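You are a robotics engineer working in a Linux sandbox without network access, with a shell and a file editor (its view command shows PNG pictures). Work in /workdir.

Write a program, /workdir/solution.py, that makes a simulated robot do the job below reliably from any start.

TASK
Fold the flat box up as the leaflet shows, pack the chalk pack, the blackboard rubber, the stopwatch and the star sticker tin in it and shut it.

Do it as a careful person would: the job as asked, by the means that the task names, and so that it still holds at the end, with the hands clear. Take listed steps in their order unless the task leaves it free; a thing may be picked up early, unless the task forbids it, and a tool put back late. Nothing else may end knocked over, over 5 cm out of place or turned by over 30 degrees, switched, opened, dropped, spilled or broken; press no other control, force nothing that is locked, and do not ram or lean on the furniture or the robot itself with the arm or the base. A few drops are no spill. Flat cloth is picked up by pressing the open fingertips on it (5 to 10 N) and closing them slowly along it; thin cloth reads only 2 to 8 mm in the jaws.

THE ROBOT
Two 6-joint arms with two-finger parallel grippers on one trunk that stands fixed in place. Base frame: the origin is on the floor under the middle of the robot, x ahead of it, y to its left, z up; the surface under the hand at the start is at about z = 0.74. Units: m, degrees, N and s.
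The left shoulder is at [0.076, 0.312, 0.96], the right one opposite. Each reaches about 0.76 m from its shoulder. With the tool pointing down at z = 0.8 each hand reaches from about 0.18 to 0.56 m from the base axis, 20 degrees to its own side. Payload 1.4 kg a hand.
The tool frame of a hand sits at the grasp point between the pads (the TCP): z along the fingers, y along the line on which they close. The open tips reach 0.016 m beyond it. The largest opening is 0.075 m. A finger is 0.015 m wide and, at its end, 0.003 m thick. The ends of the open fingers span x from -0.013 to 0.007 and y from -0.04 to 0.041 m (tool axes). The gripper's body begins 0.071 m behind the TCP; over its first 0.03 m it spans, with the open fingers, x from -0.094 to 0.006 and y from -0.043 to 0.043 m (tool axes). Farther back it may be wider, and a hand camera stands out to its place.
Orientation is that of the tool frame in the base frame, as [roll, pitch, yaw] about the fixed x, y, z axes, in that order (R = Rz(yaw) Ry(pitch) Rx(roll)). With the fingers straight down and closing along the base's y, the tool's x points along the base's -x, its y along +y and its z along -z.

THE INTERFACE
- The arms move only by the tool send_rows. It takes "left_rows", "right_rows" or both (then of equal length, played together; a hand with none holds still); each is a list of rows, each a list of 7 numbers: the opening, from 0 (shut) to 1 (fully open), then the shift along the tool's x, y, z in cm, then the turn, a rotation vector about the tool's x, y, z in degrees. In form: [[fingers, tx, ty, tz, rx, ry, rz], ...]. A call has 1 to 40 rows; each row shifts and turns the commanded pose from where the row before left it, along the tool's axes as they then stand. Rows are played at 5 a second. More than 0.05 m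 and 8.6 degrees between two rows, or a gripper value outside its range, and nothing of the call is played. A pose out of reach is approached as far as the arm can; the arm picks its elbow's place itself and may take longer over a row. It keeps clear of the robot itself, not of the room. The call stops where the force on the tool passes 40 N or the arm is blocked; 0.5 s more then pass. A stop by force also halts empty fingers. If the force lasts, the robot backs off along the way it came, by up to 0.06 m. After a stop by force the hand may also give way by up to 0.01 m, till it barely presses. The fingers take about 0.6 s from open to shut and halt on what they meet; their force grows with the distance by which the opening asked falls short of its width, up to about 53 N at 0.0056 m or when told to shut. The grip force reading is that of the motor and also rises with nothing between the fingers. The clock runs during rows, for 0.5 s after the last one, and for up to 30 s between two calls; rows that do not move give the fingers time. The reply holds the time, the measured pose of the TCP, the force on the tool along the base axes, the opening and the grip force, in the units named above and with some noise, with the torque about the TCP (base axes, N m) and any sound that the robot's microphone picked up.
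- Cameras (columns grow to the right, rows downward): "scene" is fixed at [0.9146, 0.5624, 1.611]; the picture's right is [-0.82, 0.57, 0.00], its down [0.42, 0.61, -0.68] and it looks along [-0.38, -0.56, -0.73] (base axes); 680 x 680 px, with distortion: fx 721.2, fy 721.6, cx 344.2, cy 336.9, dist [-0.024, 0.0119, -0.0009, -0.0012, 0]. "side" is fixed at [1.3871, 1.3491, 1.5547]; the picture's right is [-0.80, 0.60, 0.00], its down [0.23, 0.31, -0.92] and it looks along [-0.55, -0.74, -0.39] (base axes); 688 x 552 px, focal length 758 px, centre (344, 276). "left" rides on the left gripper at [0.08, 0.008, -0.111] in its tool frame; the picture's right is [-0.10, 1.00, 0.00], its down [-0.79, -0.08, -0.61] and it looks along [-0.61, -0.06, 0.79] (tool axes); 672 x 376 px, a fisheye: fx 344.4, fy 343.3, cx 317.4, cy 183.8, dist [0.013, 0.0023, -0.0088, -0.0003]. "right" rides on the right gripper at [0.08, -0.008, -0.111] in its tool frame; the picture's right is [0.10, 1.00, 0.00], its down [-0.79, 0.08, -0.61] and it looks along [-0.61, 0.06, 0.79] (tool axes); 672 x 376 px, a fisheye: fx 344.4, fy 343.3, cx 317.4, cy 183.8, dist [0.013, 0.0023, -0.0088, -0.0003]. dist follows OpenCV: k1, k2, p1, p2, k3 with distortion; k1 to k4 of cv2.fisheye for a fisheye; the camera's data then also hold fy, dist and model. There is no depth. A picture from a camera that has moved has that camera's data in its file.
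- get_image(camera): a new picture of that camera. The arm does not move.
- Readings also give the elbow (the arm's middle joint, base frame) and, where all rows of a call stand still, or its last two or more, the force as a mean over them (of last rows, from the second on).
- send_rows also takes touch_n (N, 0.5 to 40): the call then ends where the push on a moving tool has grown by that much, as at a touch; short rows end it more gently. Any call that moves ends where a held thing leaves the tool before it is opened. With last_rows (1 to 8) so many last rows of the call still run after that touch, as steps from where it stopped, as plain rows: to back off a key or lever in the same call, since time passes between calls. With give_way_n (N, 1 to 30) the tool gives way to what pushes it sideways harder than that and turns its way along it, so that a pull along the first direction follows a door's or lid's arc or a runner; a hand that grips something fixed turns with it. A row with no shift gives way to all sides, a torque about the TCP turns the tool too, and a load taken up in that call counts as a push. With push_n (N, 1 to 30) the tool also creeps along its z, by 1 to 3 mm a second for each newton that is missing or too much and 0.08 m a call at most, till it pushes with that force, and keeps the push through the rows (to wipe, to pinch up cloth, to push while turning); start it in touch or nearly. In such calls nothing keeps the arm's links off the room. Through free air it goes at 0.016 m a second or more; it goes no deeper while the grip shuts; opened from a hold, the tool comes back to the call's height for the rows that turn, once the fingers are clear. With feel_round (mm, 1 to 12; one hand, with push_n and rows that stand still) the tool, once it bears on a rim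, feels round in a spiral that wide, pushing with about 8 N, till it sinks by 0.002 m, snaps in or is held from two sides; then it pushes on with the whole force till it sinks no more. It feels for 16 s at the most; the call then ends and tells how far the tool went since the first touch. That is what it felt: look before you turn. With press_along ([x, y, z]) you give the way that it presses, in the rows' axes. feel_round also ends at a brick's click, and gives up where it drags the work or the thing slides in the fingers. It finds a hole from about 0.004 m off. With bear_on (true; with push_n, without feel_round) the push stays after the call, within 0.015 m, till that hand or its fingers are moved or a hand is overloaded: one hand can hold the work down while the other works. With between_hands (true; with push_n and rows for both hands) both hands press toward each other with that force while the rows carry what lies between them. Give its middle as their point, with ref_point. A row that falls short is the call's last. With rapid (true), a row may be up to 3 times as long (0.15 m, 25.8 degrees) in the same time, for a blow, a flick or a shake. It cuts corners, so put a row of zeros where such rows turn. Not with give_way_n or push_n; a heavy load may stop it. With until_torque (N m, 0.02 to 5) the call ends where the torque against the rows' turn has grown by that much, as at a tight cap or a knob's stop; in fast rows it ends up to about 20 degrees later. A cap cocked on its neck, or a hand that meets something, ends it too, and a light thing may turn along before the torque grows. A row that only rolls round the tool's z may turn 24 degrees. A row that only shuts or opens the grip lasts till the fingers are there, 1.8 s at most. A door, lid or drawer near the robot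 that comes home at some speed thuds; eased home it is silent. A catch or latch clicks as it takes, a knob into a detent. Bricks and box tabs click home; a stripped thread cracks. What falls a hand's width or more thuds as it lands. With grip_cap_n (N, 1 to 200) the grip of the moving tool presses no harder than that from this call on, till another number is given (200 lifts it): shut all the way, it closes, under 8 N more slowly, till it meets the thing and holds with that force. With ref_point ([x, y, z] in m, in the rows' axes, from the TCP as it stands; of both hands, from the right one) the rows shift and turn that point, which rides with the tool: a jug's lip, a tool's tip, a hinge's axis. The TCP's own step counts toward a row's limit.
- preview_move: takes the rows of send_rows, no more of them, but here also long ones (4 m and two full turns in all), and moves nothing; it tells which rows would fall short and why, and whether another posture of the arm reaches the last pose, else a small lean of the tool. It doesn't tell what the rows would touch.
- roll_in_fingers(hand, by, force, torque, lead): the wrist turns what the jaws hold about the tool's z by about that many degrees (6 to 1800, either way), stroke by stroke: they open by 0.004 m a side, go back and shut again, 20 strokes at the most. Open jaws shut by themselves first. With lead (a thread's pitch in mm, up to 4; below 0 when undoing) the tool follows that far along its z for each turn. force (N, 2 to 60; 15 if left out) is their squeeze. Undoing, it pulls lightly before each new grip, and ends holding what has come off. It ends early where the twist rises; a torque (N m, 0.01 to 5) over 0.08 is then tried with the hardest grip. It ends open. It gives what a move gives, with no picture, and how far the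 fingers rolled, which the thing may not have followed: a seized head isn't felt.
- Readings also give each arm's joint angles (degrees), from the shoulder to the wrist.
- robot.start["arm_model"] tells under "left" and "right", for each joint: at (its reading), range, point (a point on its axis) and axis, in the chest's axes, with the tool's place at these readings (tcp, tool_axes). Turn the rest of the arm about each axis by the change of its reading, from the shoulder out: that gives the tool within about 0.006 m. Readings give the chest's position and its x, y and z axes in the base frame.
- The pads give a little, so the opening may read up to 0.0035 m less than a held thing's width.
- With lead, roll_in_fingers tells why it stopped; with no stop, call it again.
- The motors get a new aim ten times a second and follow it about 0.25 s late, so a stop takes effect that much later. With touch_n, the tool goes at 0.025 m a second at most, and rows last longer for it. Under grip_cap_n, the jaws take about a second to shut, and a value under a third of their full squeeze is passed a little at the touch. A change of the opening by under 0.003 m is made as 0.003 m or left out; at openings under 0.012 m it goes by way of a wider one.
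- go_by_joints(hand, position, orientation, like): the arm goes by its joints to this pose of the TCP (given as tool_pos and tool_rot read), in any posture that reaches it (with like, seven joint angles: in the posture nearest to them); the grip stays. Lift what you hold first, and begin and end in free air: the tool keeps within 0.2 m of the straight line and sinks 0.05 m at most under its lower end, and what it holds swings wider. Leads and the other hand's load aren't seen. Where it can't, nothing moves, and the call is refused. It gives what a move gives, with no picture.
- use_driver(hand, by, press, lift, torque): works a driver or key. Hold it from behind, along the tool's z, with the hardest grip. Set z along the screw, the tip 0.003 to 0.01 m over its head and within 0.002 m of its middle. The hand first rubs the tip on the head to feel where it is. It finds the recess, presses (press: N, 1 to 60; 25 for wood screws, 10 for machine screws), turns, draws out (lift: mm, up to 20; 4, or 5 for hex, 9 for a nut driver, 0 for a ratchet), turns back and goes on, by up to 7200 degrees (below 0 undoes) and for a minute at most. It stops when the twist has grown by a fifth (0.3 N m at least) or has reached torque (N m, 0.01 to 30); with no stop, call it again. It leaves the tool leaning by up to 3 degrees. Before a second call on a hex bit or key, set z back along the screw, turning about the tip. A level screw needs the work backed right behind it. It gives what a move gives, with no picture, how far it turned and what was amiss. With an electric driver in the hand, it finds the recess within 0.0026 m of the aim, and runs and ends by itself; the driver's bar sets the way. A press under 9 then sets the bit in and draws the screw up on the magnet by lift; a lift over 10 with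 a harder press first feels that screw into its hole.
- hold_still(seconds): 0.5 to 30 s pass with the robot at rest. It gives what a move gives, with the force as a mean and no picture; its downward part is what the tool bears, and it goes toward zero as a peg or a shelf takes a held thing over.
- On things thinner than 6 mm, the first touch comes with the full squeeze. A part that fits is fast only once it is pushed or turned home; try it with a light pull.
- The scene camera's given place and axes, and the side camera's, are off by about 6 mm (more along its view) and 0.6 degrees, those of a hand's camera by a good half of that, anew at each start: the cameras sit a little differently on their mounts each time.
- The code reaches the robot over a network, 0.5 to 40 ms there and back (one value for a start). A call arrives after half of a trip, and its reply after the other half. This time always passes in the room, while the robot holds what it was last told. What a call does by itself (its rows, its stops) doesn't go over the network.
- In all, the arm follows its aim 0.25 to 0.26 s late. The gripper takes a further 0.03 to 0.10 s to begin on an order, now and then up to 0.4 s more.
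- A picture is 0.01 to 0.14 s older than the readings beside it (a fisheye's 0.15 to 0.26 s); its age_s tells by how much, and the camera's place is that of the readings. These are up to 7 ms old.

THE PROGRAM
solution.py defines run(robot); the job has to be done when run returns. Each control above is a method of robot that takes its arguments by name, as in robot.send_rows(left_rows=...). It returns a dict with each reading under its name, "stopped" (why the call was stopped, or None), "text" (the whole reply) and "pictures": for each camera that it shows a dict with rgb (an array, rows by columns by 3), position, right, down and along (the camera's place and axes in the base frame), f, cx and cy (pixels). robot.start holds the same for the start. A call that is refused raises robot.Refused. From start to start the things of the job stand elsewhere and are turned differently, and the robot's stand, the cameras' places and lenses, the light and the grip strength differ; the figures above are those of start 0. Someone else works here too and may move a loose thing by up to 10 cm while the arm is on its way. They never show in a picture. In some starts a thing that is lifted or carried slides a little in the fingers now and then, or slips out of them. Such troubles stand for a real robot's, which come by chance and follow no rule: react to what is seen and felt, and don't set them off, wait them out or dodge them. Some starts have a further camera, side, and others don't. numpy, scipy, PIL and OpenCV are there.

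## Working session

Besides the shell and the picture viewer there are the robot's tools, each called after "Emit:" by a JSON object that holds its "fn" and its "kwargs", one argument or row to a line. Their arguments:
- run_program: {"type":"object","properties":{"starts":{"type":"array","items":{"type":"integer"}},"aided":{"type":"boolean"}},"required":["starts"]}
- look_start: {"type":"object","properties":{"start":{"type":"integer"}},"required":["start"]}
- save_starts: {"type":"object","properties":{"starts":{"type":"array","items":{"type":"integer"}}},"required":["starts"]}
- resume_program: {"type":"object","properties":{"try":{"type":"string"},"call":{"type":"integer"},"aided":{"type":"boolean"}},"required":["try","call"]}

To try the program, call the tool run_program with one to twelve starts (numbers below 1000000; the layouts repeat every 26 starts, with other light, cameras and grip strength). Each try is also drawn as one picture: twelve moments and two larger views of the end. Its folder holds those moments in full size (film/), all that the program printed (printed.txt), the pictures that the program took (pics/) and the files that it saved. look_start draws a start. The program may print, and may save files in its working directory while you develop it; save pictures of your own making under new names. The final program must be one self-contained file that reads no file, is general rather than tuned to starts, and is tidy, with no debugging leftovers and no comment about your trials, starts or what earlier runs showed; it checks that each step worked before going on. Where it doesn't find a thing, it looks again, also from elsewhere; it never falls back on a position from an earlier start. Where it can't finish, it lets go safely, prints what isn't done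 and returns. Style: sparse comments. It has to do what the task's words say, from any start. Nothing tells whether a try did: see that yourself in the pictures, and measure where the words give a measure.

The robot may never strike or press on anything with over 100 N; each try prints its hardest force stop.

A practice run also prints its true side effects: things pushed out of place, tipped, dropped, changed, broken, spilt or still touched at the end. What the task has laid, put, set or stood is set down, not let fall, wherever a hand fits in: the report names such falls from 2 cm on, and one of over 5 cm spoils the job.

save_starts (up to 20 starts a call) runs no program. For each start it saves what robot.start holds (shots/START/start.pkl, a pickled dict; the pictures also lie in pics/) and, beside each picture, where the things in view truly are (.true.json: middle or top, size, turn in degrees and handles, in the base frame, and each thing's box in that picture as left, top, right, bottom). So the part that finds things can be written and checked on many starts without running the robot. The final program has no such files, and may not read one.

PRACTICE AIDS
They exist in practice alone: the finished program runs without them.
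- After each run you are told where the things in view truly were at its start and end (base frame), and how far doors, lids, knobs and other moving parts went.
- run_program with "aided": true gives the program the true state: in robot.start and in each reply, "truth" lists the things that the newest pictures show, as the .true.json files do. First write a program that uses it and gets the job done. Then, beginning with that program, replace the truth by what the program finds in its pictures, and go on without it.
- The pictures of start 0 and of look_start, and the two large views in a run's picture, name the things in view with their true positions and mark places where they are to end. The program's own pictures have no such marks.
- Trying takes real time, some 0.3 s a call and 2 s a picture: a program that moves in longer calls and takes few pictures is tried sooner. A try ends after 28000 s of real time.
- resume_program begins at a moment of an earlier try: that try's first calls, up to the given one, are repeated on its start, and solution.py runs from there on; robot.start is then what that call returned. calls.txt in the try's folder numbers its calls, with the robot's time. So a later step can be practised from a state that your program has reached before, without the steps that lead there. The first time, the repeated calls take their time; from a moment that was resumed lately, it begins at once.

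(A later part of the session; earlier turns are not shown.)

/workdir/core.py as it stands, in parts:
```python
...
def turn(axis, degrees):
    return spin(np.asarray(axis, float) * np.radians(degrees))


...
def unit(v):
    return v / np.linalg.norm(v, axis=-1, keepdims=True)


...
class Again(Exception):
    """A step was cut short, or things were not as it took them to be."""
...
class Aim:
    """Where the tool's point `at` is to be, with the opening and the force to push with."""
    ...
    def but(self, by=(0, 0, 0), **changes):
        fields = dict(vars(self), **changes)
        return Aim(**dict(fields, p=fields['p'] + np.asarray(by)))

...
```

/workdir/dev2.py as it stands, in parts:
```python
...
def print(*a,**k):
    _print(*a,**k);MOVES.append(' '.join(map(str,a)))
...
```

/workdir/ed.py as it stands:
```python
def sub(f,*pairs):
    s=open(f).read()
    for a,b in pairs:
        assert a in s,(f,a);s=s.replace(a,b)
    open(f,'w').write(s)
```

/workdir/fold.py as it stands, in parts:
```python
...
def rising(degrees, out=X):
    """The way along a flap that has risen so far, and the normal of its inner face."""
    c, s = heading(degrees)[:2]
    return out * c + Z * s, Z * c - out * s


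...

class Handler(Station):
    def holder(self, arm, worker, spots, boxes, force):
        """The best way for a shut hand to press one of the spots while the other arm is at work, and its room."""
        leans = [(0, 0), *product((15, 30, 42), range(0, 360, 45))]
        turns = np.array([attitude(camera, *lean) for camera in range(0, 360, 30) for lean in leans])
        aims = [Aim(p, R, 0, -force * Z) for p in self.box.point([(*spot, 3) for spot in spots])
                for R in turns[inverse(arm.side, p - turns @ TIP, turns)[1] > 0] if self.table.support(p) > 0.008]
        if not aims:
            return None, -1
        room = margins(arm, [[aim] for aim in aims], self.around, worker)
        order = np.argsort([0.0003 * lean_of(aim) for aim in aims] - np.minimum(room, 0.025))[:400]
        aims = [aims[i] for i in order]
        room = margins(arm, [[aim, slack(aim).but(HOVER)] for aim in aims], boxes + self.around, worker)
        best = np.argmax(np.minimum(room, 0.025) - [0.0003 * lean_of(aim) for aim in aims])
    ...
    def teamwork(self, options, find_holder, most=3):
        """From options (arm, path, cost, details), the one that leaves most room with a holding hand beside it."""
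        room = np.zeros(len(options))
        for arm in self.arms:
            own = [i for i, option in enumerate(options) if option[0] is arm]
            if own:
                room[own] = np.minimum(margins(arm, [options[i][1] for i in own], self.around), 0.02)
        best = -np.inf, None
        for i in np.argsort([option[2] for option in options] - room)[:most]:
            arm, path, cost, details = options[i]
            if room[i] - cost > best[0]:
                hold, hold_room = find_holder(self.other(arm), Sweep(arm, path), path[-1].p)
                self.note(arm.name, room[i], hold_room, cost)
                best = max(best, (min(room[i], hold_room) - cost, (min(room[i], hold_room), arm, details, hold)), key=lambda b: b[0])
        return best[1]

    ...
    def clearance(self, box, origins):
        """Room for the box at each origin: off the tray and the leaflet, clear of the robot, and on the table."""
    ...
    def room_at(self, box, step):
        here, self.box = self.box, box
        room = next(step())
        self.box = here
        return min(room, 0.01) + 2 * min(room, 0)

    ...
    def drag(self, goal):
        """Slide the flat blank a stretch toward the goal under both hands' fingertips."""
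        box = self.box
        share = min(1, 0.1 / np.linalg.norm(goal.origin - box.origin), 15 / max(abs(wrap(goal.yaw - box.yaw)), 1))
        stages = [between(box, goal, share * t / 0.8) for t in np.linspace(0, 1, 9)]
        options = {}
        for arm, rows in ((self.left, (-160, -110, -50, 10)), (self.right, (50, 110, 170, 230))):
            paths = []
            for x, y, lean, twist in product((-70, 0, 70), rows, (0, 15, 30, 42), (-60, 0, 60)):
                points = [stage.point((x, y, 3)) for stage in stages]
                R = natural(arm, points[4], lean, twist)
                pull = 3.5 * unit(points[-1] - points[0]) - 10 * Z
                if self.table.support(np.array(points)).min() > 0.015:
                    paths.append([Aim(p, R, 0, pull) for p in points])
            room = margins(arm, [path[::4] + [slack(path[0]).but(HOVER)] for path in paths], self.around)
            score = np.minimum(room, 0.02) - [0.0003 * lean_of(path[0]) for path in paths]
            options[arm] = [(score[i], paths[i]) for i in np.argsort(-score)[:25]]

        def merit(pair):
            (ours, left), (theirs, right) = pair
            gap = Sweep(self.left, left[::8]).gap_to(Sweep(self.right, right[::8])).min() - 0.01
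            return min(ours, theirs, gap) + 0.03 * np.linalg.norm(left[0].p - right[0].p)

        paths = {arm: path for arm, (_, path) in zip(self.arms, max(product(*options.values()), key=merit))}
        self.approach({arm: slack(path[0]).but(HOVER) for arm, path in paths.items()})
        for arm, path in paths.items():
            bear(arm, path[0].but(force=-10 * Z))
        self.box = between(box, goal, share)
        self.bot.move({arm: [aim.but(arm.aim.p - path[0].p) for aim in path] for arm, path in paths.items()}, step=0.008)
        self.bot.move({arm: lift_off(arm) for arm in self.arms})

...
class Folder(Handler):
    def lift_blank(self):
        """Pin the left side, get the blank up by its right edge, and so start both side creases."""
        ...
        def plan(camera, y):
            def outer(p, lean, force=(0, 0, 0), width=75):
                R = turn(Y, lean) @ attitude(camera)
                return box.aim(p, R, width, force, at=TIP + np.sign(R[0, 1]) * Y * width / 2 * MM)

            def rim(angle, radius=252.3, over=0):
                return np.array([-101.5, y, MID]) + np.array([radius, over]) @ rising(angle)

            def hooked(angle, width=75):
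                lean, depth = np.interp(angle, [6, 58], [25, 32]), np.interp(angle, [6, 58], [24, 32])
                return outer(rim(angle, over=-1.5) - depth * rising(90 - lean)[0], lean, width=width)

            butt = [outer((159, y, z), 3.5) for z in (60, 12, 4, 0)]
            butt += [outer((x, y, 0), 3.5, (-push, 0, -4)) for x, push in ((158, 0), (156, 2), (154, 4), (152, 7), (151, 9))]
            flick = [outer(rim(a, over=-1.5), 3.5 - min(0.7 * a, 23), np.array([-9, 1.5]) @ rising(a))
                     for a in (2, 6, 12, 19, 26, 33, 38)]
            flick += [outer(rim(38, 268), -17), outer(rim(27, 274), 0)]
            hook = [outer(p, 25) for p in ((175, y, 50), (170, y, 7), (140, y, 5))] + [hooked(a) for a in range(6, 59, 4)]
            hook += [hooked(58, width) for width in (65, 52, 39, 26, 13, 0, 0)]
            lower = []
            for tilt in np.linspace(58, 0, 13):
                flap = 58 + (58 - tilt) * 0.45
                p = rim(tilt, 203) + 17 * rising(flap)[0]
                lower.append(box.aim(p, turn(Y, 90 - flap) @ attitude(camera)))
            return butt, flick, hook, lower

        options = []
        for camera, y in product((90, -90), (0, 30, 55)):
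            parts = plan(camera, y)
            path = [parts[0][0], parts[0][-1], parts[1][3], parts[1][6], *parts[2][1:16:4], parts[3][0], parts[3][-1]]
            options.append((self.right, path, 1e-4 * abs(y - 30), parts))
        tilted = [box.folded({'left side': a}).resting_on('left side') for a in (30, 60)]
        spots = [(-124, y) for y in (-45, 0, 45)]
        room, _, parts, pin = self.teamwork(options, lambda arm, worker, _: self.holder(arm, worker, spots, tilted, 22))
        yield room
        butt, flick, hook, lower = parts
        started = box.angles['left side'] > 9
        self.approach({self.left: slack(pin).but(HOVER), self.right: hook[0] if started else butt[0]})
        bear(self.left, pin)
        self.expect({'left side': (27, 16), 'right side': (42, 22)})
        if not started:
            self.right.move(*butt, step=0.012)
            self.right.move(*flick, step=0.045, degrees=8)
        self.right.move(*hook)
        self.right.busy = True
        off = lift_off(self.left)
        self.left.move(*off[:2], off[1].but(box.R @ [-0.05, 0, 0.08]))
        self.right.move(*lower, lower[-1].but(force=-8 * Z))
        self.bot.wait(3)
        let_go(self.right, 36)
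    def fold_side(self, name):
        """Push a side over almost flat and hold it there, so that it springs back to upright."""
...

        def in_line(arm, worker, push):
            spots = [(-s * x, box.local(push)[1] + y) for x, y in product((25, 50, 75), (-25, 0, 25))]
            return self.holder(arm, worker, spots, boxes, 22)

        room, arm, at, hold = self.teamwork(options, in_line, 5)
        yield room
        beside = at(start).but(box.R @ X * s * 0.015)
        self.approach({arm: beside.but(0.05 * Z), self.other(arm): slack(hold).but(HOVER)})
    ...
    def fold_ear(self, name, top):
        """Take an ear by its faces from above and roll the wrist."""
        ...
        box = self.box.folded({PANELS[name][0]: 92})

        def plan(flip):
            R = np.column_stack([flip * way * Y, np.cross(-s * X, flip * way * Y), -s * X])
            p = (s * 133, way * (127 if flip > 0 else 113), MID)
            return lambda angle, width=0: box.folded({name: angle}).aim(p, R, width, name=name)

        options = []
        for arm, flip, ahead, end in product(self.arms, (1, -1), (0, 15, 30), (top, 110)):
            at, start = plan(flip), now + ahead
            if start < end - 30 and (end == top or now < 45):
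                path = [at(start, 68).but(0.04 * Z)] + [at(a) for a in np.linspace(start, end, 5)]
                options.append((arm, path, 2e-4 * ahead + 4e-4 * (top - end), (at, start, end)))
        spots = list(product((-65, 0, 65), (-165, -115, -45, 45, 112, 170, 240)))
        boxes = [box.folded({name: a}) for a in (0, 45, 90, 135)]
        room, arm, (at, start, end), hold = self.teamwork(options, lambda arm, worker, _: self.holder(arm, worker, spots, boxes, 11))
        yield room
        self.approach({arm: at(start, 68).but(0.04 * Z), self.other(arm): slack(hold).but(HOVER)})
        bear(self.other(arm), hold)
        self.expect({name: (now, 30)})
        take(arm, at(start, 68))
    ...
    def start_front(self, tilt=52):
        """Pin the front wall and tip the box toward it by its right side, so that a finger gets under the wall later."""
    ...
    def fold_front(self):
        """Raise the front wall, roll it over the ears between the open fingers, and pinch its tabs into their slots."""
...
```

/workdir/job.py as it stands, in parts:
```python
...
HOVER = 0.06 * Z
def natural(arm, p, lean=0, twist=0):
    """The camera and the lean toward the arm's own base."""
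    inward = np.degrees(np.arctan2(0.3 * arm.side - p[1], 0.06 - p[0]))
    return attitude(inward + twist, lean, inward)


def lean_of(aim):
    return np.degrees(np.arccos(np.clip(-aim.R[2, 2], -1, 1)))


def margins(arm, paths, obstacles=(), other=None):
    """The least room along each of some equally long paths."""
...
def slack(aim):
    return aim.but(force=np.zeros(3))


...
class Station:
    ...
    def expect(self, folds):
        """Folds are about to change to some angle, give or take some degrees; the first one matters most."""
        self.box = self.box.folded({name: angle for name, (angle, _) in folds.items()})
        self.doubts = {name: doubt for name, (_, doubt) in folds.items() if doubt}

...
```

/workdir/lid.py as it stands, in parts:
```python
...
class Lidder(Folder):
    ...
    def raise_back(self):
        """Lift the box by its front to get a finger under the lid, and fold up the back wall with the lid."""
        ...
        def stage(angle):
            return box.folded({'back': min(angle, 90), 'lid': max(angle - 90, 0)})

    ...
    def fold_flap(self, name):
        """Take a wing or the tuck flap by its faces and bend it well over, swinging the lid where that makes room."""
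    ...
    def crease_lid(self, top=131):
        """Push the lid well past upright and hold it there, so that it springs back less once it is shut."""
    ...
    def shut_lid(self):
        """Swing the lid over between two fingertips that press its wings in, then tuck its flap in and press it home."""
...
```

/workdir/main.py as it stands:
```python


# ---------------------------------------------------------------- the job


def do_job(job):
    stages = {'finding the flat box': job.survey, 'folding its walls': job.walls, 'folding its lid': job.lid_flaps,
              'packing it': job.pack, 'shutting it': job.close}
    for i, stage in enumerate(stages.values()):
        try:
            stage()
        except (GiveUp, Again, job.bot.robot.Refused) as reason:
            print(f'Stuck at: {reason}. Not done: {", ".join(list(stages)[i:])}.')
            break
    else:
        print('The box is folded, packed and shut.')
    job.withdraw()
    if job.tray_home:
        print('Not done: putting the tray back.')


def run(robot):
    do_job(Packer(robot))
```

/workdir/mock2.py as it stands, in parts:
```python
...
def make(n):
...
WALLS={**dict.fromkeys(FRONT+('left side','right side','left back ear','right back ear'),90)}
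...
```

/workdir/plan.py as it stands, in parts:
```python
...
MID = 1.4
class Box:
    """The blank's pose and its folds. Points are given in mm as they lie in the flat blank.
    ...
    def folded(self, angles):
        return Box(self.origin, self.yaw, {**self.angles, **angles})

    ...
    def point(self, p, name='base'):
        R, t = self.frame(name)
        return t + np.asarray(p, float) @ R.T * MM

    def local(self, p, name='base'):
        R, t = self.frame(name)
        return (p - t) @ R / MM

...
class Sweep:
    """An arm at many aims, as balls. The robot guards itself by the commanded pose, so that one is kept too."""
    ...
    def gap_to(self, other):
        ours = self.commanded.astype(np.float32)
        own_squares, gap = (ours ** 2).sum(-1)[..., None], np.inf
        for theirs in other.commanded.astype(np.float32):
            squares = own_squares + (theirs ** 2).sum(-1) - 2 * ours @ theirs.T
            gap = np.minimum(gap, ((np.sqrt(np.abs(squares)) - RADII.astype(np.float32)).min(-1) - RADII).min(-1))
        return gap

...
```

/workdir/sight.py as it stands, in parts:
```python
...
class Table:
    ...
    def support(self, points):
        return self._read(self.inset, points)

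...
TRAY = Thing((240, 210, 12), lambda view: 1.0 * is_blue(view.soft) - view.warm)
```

```bash
cd /workdir && export OMP_NUM_THREADS=1 OPENBLAS_NUM_THREADS=1; cp fold.py job.py lid.py pack.py plan.py core.py sight.py bak/ && python - <<'E'
from ed import sub
sub('fold.py',("""        def plan(flip):
            R = np.column_stack([flip * way * Y, np.cross(-s * X, flip * way * Y), -s * X])
            p = (s * 133, way * (127 if flip > 0 else 113), MID)
""","""        def plan(flip, slant):
            R = turn(Z, s * way * slant) @ np.column_stack([flip * way * Y, np.cross(-s * X, flip * way * Y), -s * X])
            p = (s * 133, way * (126 if flip > 0 else 113 - 0.4 * min(slant, 0)), MID)
"""),("""        for arm, flip, ahead, end in product(self.arms, (1, -1), (0, 15, 30), (top, 110)):
            at, start = plan(flip), now + ahead
""","""        grips = [(1, 0), (1, 14), (1, 24), (-1, 0), (-1, 14), (-1, -14)]
        for arm, (flip, slant), ahead, end in product(self.arms, grips, (0, 15, 30), (top, 110)):
            at, start = plan(flip, slant), now + ahead
"""),("2e-4 * ahead + 4e-4 * (top - end), (at","2e-4 * (ahead + abs(slant)) + 4e-4 * (top - end), (at"),
("""        spots = [(-124, y) for y in (-45, 0, 45)]
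        room, _, parts, pin = self.teamwork(options, lambda arm, worker, _: self.holder(arm, worker, spots, tilted, 22))
        yield room
""","""
        def in_line(arm, worker, push):
            return self.holder(arm, worker, [(-124, box.local(push)[1] + y) for y in (-10, 5)], tilted, 22)

        room, _, parts, pin = self.teamwork(options, in_line)
        yield room
"""),("for camera, y in product((90, -90), (0, 30, 55)):","for camera, y in product((90, -90), (-25, 0, 25, 50)):"),
("1e-4 * abs(y - 30), parts","5e-5 * abs(y - 25), parts"),
("""        box = self.box

        def plan(camera, y):
""","""        box, push = self.box, 11 + 2 * (self.goes['lift'] % 3)

        def plan(camera, y):
"""),
("""(-push, 0, -4)) for x, push in ((158, 0), (156, 2), (154, 4), (152, 7), (151, 9))]""","""(-push * share, 0, -4)) for x, share in ((158, 0), (156, 0.2), (154, 0.4), (152, 0.7), (151, 1))]"""),
("np.array([-9, 1.5]) @ rising(a)","np.array([-push, 1.5]) @ rising(a)"),
("""        self.expect({'left side': (27, 16), 'right side': (42, 22)})
""","""        self.expect({'left side': (27, 16), 'right side': (42, 22)})
        self.goes['lift'] += 1
"""),
("""        options = {}
        for arm, rows in ((self.left, (-160, -110, -50, 10)), (self.right, (50, 110, 170, 230))):
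            paths = []
            for x, y, lean, twist in product((-70, 0, 70), rows, (0, 15, 30, 42), (-60, 0, 60)):
                points = [stage.point((x, y, 3)) for stage in stages]
                R = natural(arm, points[4], lean, twist)
                pull = 3.5 * unit(points[-1] - points[0]) - 10 * Z
                if self.table.support(np.array(points)).min() > 0.015:
                    paths.append([Aim(p, R, 0, pull) for p in points])
            room = margins(arm, [path[::4] + [slack(path[0]).but(HOVER)] for path in paths], self.around)
            score = np.minimum(room, 0.02) - [0.0003 * lean_of(path[0]) for path in paths]
            options[arm] = [(score[i], paths[i]) for i in np.argsort(-score)[:25]]

        def merit(pair):
            (ours, left), (theirs, right) = pair
            gap = Sweep(self.left, left[::8]).gap_to(Sweep(self.right, right[::8])).min() - 0.01
            return min(ours, theirs, gap) + 0.03 * np.linalg.norm(left[0].p - right[0].p)

        paths = {arm: path for arm, (_, path) in zip(self.arms, max(product(*options.values()), key=merit))}
""","""        options = {arm: [] for arm in self.arms}
        spots = [*product((-70, 0, 70), (-160, -110, -50, 10, 60, 110, 170, 230)), *product((-125, 125), (-110, 0, 110, 230))]
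        for arm, spot in product(self.arms, spots):
            points = np.array([stage.point((*spot, 3)) for stage in stages])
            if self.table.support(points).min() > 0.015:
                pull = 3.5 * unit(points[-1] - points[0]) - 10 * Z
                turns = [natural(arm, points[4], lean, twist) for lean, twist in product((0, 15, 30, 42), (-70, 0, 70))]
                paths = [[Aim(p, R, 0, pull) for p in points] for R in turns]
                room = margins(arm, [path[::4] + [slack(path[0]).but(HOVER)] for path in paths], self.around)
                score = np.minimum(room, 0.02) - [0.0003 * lean_of(path[0]) for path in paths] + self.whims(len(paths))
                options[arm] += [(score[i], paths[i], Sweep(arm, paths[i][::8])) for i in np.argsort(-score)[:2] if room[i] > 0]

        def merit(pair):
            (ours, left, sweep), (theirs, right, other) = pair
            middle = (left[0].p + right[0].p) / 2 - box.point((0, 70, 0))
            spread = min(np.linalg.norm(left[0].p - right[0].p), 0.35) - np.linalg.norm(middle)
            return min(ours, theirs, sweep.gap_to(other).min() - 0.01) + 0.04 * spread

        pair = max(product(*options.values()), key=merit, default=None)
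        if not pair:
            raise Again('no room for the arms')
        paths = {arm: path for arm, (_, path, _) in zip(self.arms, pair)}
"""),
("""        best = -np.inf, None
        for i in np.argsort([option[2] for option in options] - room)[:most]:
            arm, path, cost, details = options[i]
""","""        best, costs = (-np.inf, None), [option[2] for option in options] + self.whims(len(options))
        for i in np.argsort(costs - room)[:most]:
            (arm, path, _, details), cost = options[i], costs[i]
"""),
("""class Handler(Station):
""","""class Handler(Station):
    def whims(self, count):
        \"\"\"Some noise for a choice, so that a step that has failed is tried in another way.\"\"\"
        return self.chance.normal(0, 0.002 * min(self.goes['setback'], 3), count)

"""))
E
cat > sc.py <<'E'
import sys;keys=sys.argv[1:];sys.argv=['','']
from mock2 import *
LID={**WALLS,'back':41,'lid':13};S={'left side':94,'right side':92};E={f'{a} {b} ear':-40 for a in('left','right') for b in('front','back')}
F={'left front ear':82,'right front ear':82};B={'left back ear':90,'right back ear':90}
ST={'lift':({},lambda j:j.lift_blank()),'rs':({'left side':21,'right side':47},lambda j:j.fold_side('right side')),'ls':({'left side':21,'right side':92},lambda j:j.fold_side('left side')),
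'rf':({**S,**E},lambda j:j.fold_ear('right front ear',140)),'lf':({**S,**E,'right front ear':82},lambda j:j.fold_ear('left front ear',140)),
'rf2':({**S,**E,'right front ear':55},lambda j:j.fold_ear('right front ear',140)),'lf2':({**S,**E,'right front ear':82,'left front ear':55},lambda j:j.fold_ear('left front ear',140)),
'rb':({**S,**E,**F},lambda j:j.fold_ear('right back ear',153)),'lb':({**S,**E,**F,'right back ear':90},lambda j:j.fold_ear('left back ear',153)),
'sf':({**S,**F,**B},lambda j:j.start_front()),'ff':({**S,**F,**B,'front':21},lambda j:j.fold_front()),
'back':(WALLS,lambda j:j.raise_back()),'rw':(LID,lambda j:j.fold_flap('right wing')),'tk':({**LID,'right wing':76},lambda j:j.fold_flap('tuck')),'lw':({**LID,'tuck':72,'right wing':76},lambda j:j.fold_flap('left wing')),
'cr':({**LID,'left wing':72,'right wing':76,'tuck':72},lambda j:j.crease_lid()),'sh':({**LID,'back':46,'lid':20,'left wing':72,'right wing':76,'tuck':72},lambda j:j.shut_lid())}
def f(k):
    j=make(6);j.tray=TRAY.at((.9,.9,.74),0);j.table.inset[:]=1;j.table.clearance[:]=1;out=k+'\n';a,st=ST[k]
    for yaw in((-70,-85,-100,-115,-130) if k in'lw cr sh'.split() else (-120,-132,-144,-156)):
        out+=f'{yaw:5}'
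        for x in((.32,.36,.40) if k in'lw cr sh'.split() else (.35,.39,.43)):
            out+=' |'
            for y in(-.08,-.12,-.16,-.2):
                j.box=Box([x,y,.74],yaw).folded(a);out+=f'{1000*next(st(j)):4.0f}'
        out+='\n'
    return out
with Pool(2) as p: print(*p.map(f,keys),sep='')
E
time python sc.py lift rs ls rf rf2 lf lf2 rb lb sf ff
```

```text
lift
 -120 |  18  18  18  18 |  18  18  18  18 |  14  17  18  19
 -132 |  -2   2   9  19 |  17  19  18  18 |  10  17  18  19
 -144 | -25 -23 -16  -6 |  -7  -5   0   3 |   6  13   9   5
 -156 | -30 -30 -40 -31 | -15 -22 -23 -16 |   8  -7  -6  -6
rs
 -120 |  20  20  20  20 |  20  20  20  20 |  20  20  20  20
 -132 |  -4  -1   7  17 |  15  18  20  20 |  18  18  20  20
 -144 | -26 -25 -18  -8 |  -8  -7  -2   7 |  11  12  16  20
 -156 | -30 -33 -33 -33 | -10 -11 -24 -18 |  14   3  -7  -1
ls
 -120 |   2  18  17  17 |  17  17  16  17 |  14  17  12  17
 -132 |  20  18  17  17 |  18  19  18  12 |  20  12  12  11
 -144 |  16  16  16  11 |  16  -1 -53 -99 | -81 -90 -97-105
 -156 | -66 -74 -82 -91 | -57 -66 -74 -81 |-103-127-159-200
rf
 -120 |  -1  -1 -21 -24 |  20  20   7 -22 |  15  -4 -15 -16
 -132 |  -6  -6  -6 -21 |  20  20  18  -2 |  19  20   6   6
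 -144 |  -6 -16 -12  -9 |  20  20  20   5 |  20  20  20  20
 -156 |  -5  -5  -5  -5 |  18  18  18  18 |  20  20  18  18
rf2
 -120 |  20  20  11  10 |  20  20  20  19 |  20  20  20  20
 -132 |  14  15  19  15 |  20  20  19  20 |  20  20  20  20
 -144 |  20  20  20  20 |  20  20  20  20 |  20  20  20  20
 -156 |  20  20  20  20 |  20  20  20  20 |  20  20  20  20
lf
 -120 | -11 -10  -9 -12 |  -7  -9   0  -3 |  -4  -9   2   2
 -132 |  18  -7 -12  -9 |  -4  -3 -10  -6 |   4   5   5   7
 -144 |  20  20  20  20 |  20  20  20  -2 |  20  14  14   8
 -156 |  13  20  20  19 |  19  11  20   5 |  20  14  20  20
lf2
 -120 |  20  20  20  20 |  20  20  20  20 |  18  20  20  16
 -132 |  20  20  18  10 |  20  20  17  17 |  14  20  20  20
 -144 |  15  15  18  18 |  17  18  19  20 |  17  20  20  20
 -156 |  20  20  20  19 |  19  20  20  20 |  20  20  20  20
rb
 -120 |  20  20  20  20 |  20  20  18  17 |  20  20  15  20
 -132 |  20  20  20  20 |  20  20  20  20 |  20  20  20  20
 -144 |  20  20  20  20 |  20  20  20  20 |  20  20  20  20
 -156 |  20  20  20  20 |  20  20  20  20 |  20  20  20  20
lb
 -120 | -19 -27 -36 -46 | -24 -32 -40 -49 |-104 -50 -43 -52
 -132 |  -1 -10 -19 -29 |  -5 -13 -22 -32 | -83 -35 -25 -34
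 -144 |  18   8  -1 -12 |  13   5  -4 -14 | -50   2  -7 -16
 -156 |  20  20  16   6 |  20  20  14   4 |   8  20  12   3
sf
 -120 |  -6  -6  -6  -6 |  14  19  19  14 |  20  20  20  20
 -132 |   1   1   1   7 |  13  11  17  19 |  20  20  20  20
 -144 |  13  12  12  12 |  18  14  14  14 |  20  19  16  16
 -156 |   3   3   5  17 |   3   2  19  20 |  -2  -2  20  20
ff
 -120 | -30 -23 -22 -22 | -15  -4   2   3 |  -2   7  18   7
 -132 | -16 -13   0  14 |   2   8  17  20 |  20  20  20 -25
 -144 |  16  19  19  20 |  20  19  19  19 |  20  20  18 -60
 -156 |  19  19  19  17 |  20  20  20  10 |  19  20   6 -63

real	1m18.173s
user	2m26.231s
sys	0m2.080s
```

```bash
cd /workdir && ls && wc -l core.py plan.py sight.py job.py fold.py lid.py pack.py main.py dev2.py && cat mk.sh && cat core.py
```

```text
a1.py
a2.py
a3.py
bak
cal0.py
cal14.pkl
cal14b.pkl
core.py
dev.py
dev2.py
devbot.py
e1.py
e10.py
e11.py
e12.py
e13.py
e2.py
e3.py
e4.py
e5.py
e6.py
e7.py
e8.py
e9.py
ed.py
fit0.py
fit1.py
fit14.pkl
fitcol.py
fitcol2.py
fitcol3.py
fold.py
job.py
kin0.py
lay.py
lg.py
lib0.py
lib1.py
lid.py
main.py
mk.sh
mock.py
mock2.py
mos.py
old_core.py
old_plan.py
pack.py
pics
plan.py
runs
sc.py
scan1.py
scan2.py
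scan3.py
scan4.py
scan5.py
scan6.py
sheet.py
shots
show.py
sight.py
solution.py
st1.py
start0
steps.py
t1.py
t2.py
t3.py
t4.py
t5.py
t6.py
t7.py
t8.py
tl.py
v
vt.py
x1.py
x2.py
x3.py
x4.py
   302 core.py
   236 plan.py
   484 sight.py
   251 job.py
   482 fold.py
   229 lid.py
   287 pack.py
    23 main.py
   113 dev2.py
  2407 total
#!/bin/bash
cd /workdir; cat core.py plan.py sight.py job.py fold.py lid.py pack.py main.py dev2.py $1.py > solution.py
import copy
import heapq
import re
from collections import Counter
from contextlib import suppress
from itertools import product

import numpy as np
import cv2
from scipy import ndimage
from scipy.optimize import least_squares
from scipy.spatial.transform import Rotation

X, Y, Z = np.eye(3)
MM = 0.001


def turn(axis, degrees):
    return spin(np.asarray(axis, float) * np.radians(degrees))


def spin(v):
    return cv2.Rodrigues(np.asarray(v, float))[0]


def unspin(R):
    return Rotation.from_matrix(R).as_rotvec()


def unit(v):
    return v / np.linalg.norm(v, axis=-1, keepdims=True)


def heading(degrees):
    return np.array([np.cos(np.radians(degrees)), np.sin(np.radians(degrees)), 0])


def wrap(degrees, period=360):
    return (degrees + period / 2) % period - period / 2


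def attitude(camera, lean=0, toward=0):
    """Fingers down, camera side at one azimuth, then the wrist leaning toward another."""
    upright = np.column_stack([heading(camera), heading(camera - 90), -Z])
    return turn(heading(toward + 90), lean) @ upright


# ---------------------------------------------------------------- arm model

LOW = np.radians([-148, -88, 2, -88, 2, -118])
HIGH = np.radians([173, 118, 175, 88, 178, 118])
UPPER, FORE, CRANK = 0.264, np.hypot(0.245, 0.06), np.arctan2(0.06, 0.245)
WRIST = np.array([0.044, 0, 0.1663])
STIFFNESS = np.array([80, 80, 80, 20, 12, 12.0])
BACKLASH = np.radians([0.2, 0.7, 0.5, 0.3, 0.35, 0.35])
TIP = np.array([0, 0, 0.0145])
SPAN = 0.075


def forward(side, q):
    """TCP, tool axes, and a point on and the axis of each joint; side is 1 for the left arm."""
    q = np.moveaxis(q, -1, 0)[..., None]
    out = X * np.cos(q[0]) - side * Y * np.sin(q[0])
    across = Y * np.cos(q[0]) + side * X * np.sin(q[0])

    def link(pitch):
        return out * np.cos(pitch) - Z * np.sin(pitch)

    base = 0 * out + [0.06, 0.3 * side, 0.96]
    shoulder = base + 0.02 * out
    elbow = shoulder + UPPER * link(q[1] - np.pi / 2)
    knuckle = elbow + FORE * link(q[1] + q[2] - np.pi / 2 - CRANK)
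    pitch = q[1] + q[2] + q[3] - np.pi / 2
    ahead, under = link(pitch), link(pitch + np.pi / 2)
    wrist = knuckle + 0.074 * ahead
    z = ahead * np.sin(q[4]) - side * across * np.cos(q[4])
    y = across * np.sin(q[4]) + side * ahead * np.cos(q[4])
    c, s = np.cos(q[5]), -side * np.sin(q[5])
    R = np.stack([c * under + s * y, c * y - s * under, z], -1)
    points = np.stack([base, shoulder, elbow, knuckle, wrist, wrist], -2)
    axes = np.stack([0 * out - side * Z, across, across, across, -side * under, -side * z], -2)
    return wrist + R @ WRIST, R, points, axes


def inverse(side, p, R):
    """Joint angles and the margin in degrees to the nearest limit, for any stack of poses."""
    d = p - R @ WRIST - [0.06, 0.3 * side, 0.96]
    azimuth = np.arctan2(d[..., 1], d[..., 0])
    out = np.stack([np.cos(azimuth), np.sin(azimuth), 0 * azimuth], -1)
    across = np.stack([-out[..., 1], out[..., 0], 0 * azimuth], -1)
    x, z = R[..., 0], R[..., 2]
    pitch = np.arctan2(-z[..., 2], (z * out).sum(-1))
    r = np.hypot(d[..., 0], d[..., 1]) - 0.02 - 0.074 * np.cos(pitch)
    h = d[..., 2] + 0.074 * np.sin(pitch)
    cosine = (r * r + h * h - UPPER ** 2 - FORE ** 2) / (2 * UPPER * FORE)
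    bend = np.arccos(np.clip(cosine, -1, 1))
    lift = np.arctan2(r, h) - np.arctan2(FORE * np.sin(bend), UPPER + FORE * np.cos(bend))
    under = -out * np.sin(pitch)[..., None] - Z * np.cos(pitch)[..., None]
    roll = np.arctan2((np.cross(z, under) * x).sum(-1), (under * x).sum(-1))
    q = np.stack([-side * azimuth, lift, bend + CRANK, pitch + np.pi / 2 - lift - bend - CRANK,
                  np.arccos(np.clip(-side * (z * across).sum(-1), -1, 1)), -side * roll], -1)
    margin = np.degrees(np.minimum(q - LOW, HIGH - q).min(-1))
    stretch = np.where(cosine < 1, np.degrees(bend) - 20, -20 - 200 * (cosine - 1))
    return q, np.minimum(margin, stretch)


def push_torques(side, q, point, force):
    _, _, points, axes = forward(side, q)
    return (np.cross(point[..., None, :] - points, force[..., None, :]) * axes).sum(-1)


def weight_torques(side, q):
    p, R, points, axes = forward(side, q)
    centres = np.concatenate([(points[..., 1:5, :] + points[..., 2:, :]) / 2, (p + R @ [-0.04, 0, -0.09])[..., None, :]], -2)
    levers = (np.cross(centres[..., None, :, :] - points[..., None, :], -Z) * axes[..., None, :]).sum(-1)
    return np.triu(levers, -1) @ (9.81 * np.array([1.3, 1.0, 0.45, 0.4, 0.8]))


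class GiveUp(Exception):
    pass


    """A step was cut short, or things were not as it took them to be."""


class Short(Again):
    """The robot would not go all the way."""


class Aim:
    """Where the tool's point `at` is to be, with the opening and the force to push with."""

    def __init__(self, p, R, width=0.0, force=(0, 0, 0), at=TIP):
        self.p, self.R, self.width = np.array(p, float), R, width
        self.force, self.at = np.array(force, float), np.array(at, float)

    @property
    def tcp(self):
        return self.p - self.R @ self.at

    def but(self, by=(0, 0, 0), **changes):
        fields = dict(vars(self), **changes)
        return Aim(**dict(fields, p=fields['p'] + np.asarray(by)))

    def toward(self, goal, step, degrees):
        start = self.tcp + self.R @ goal.at
        w = unspin(self.R.T @ goal.R)
        n = int(np.ceil(max(np.linalg.norm(goal.p - start) / step, np.degrees(np.linalg.norm(w)) / degrees,
                            np.linalg.norm(goal.force - self.force) / 6, 0.5)))
        return [Aim(start + (goal.p - start) * t, self.R @ spin(w * t), self.width + (goal.width - self.width) * t,
                    self.force + (goal.force - self.force) * t, goal.at) for t in np.arange(1, n + 1) / n]


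def camera_pose(picture):
    return np.array(picture['position']), np.column_stack([picture[k] for k in ('right', 'down', 'along')])


class Arm:
    def __init__(self, bot, name):
        self.bot, self.name = bot, name
        self.side = 1 if name == 'left' else -1
        self.busy, self.load = False, np.zeros((0, 3))  # the load's outline in the tool's axes
        self.errors = np.zeros(18)  # joint offsets, the camera's shift and turn, the joints' sag per N m
        self.adopt(self.width)
        picture = bot.reply.get('pictures', {}).get(name)
        if picture:
            (p, R), (position, axes) = self.read_pose(), camera_pose(picture)
            self.mount = R.T @ (position - p), R.T @ axes

    def read(self, key):
        return np.array(self.bot.reply[f'{self.name}_{key}'])

    @property
    def width(self):
        return float(self.read('grip_width'))

    def read_pose(self):
        return self.read('tool_pos'), Rotation.from_euler('xyz', self.read('tool_rot'), degrees=True).as_matrix()

    def joints(self):
        return inverse(self.side, *self.read_pose())[0]

    def offsets(self, q):
        return self.errors[:6] + self.errors[12:] * weight_torques(self.side, q)

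    def pose(self):
        q = self.joints()
        return forward(self.side, q + self.offsets(q))[:2]

    def joints_of(self, camera):
        R = camera[1] @ self.mount[1].T
        return inverse(self.side, camera[0] - R @ self.mount[0], R)[0]

    def mounted(self, errors):
        return self.mount[0] + errors[6:9], spin(errors[9:12]) @ self.mount[1]

    def camera(self, q, errors):
        p, R = forward(self.side, q + errors[:6] + errors[12:] * weight_torques(self.side, q))[:2]
        position, axes = self.mounted(errors)
        return p + R @ position, R @ axes

    def tip(self, at=TIP):
        p, R = self.pose()
        return p + R @ at

    def adopt(self, width):
        """Take the measured pose as the commanded one, as the robot does after a stop."""
        self.q, self.slack, self.bias = self.joints(), np.zeros(6), np.zeros(6)
        self.command = self.read_pose()
        self.aim = Aim(self.tip(), self.pose()[1], width)

    def motor_joints(self, q):
        return q - self.offsets(q - self.errors[:6])

    def command_for(self, aim):
        true = inverse(self.side, aim.tcp, aim.R)[0]
        q = self.motor_joints(true)
        self.slack = np.clip(self.slack + (q - self.q) / np.radians(0.25), -1, 1)
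        self.q, self.aim = q, aim
        torques = push_torques(self.side, true, aim.p, aim.force)
        return forward(self.side, q + self.slack * BACKLASH + self.bias + torques / STIFFNESS)[:2]

    def trace(self, aims, step, degrees):
        path = [self.aim]
        for aim in aims:
            path += path[-1].toward(aim, step, degrees)
        return path[1:]

    def move(self, *aims, **options):
        self.bot.move({self: aims}, **options)

    def follow(self, *aims, stride=2, most=8, **options):
        """Move in short calls, leaning against whatever holds the soft joints back, by up to `most` N."""
        cap = most * np.array([0.5, 0.5, 0.4, 0.25, 0.18, 0.06]) / STIFFNESS
        for i in range(0, len(aims), stride):
            self.move(*aims[i:i + stride], **options)
            self.bias = np.clip(self.bias + 0.7 * (self.q - self.joints()), -cap, cap)

    def relax(self):
        self.bias = np.zeros(6)


class Bot:
    def __init__(self, robot):
        self.robot, self.reply, self.clicks = robot, robot.start, 0
        self.left, self.right = Arm(self, 'left'), Arm(self, 'right')

    def call(self, control, **arguments):
        reply = getattr(self.robot, control)(**arguments)
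        self.clicks += ' '.join(re.findall('heard.*', reply['text'])).count('click')
        if 'left_tool_pos' in reply:
            self.reply = reply
        return reply

    def wait(self, seconds):
        while seconds >= 0.5:
            self.call('hold_still', seconds=float(min(seconds, 30)))
            seconds -= 30

    def rows(self, paths):
        """Per row, each arm's numbers and the state that they leave it in."""
        rows = []
        for i in range(max(map(len, paths.values()))):
            goals = {arm: arm.command_for(path[min(i, len(path) - 1)]) for arm, path in paths.items()}
            steps = {arm: (p - arm.command[0], unspin(arm.command[1].T @ R)) for arm, (p, R) in goals.items()}
            n = int(np.ceil(max(max(np.linalg.norm(d) / 0.048, np.linalg.norm(w) / 0.145, 1) for d, w in steps.values())))
            for _ in range(n):
                rows.append({})
                for arm, (d, w) in steps.items():
                    p, R = arm.command
                    grip = float(np.clip(arm.aim.width / SPAN, 0, 1))
                    arm.command = p + d / n, R @ spin(w / n)
                    rows[-1][arm] = [grip, *(100 * R.T @ d / n).tolist(), *np.degrees(w / n).tolist()], dict(vars(arm))
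        return rows

    def move(self, aims, step=0.02, degrees=6, persist=0, **options):
        """Play the paths together, as far as they are in reach; `persist` times, go on after a stop."""
        def named(rows):
            return {f'{arm.name}_rows': [row[arm][0] for row in rows] for arm in aims}

        played = {arm: (None, dict(vars(arm))) for arm in aims}
        rows = self.rows({arm: arm.trace(path, step, degrees) for arm, path in aims.items()})
        for i in range(0, len(rows), 40):
            part = rows[i:i + 40]
            text = self.call('preview_move', **named(part))['text']
            short = [int(n) for n in re.findall(r'fall short\D*(\d+)', text)]
            part = part[:max(min(short) - 1, 0)] if short else part
            if part:
                played = part[-1]
                stopped = self.call('send_rows', **named(part), **options)['stopped']
                if stopped:
                    goals = {arm: [arm.aim] for arm in (self.left, self.right) if arm.busy or arm in aims}
                    for arm in self.left, self.right:
                        arm.adopt((played[arm][1]['aim'] if arm in aims else arm.aim).width)
                    if persist:
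                        return self.move(goals, step, degrees, persist - 1, **options)
                    raise Again(stopped)
            if short:
                for arm in aims:
                    vars(arm).update(played[arm][1])
                raise Short(text)
```

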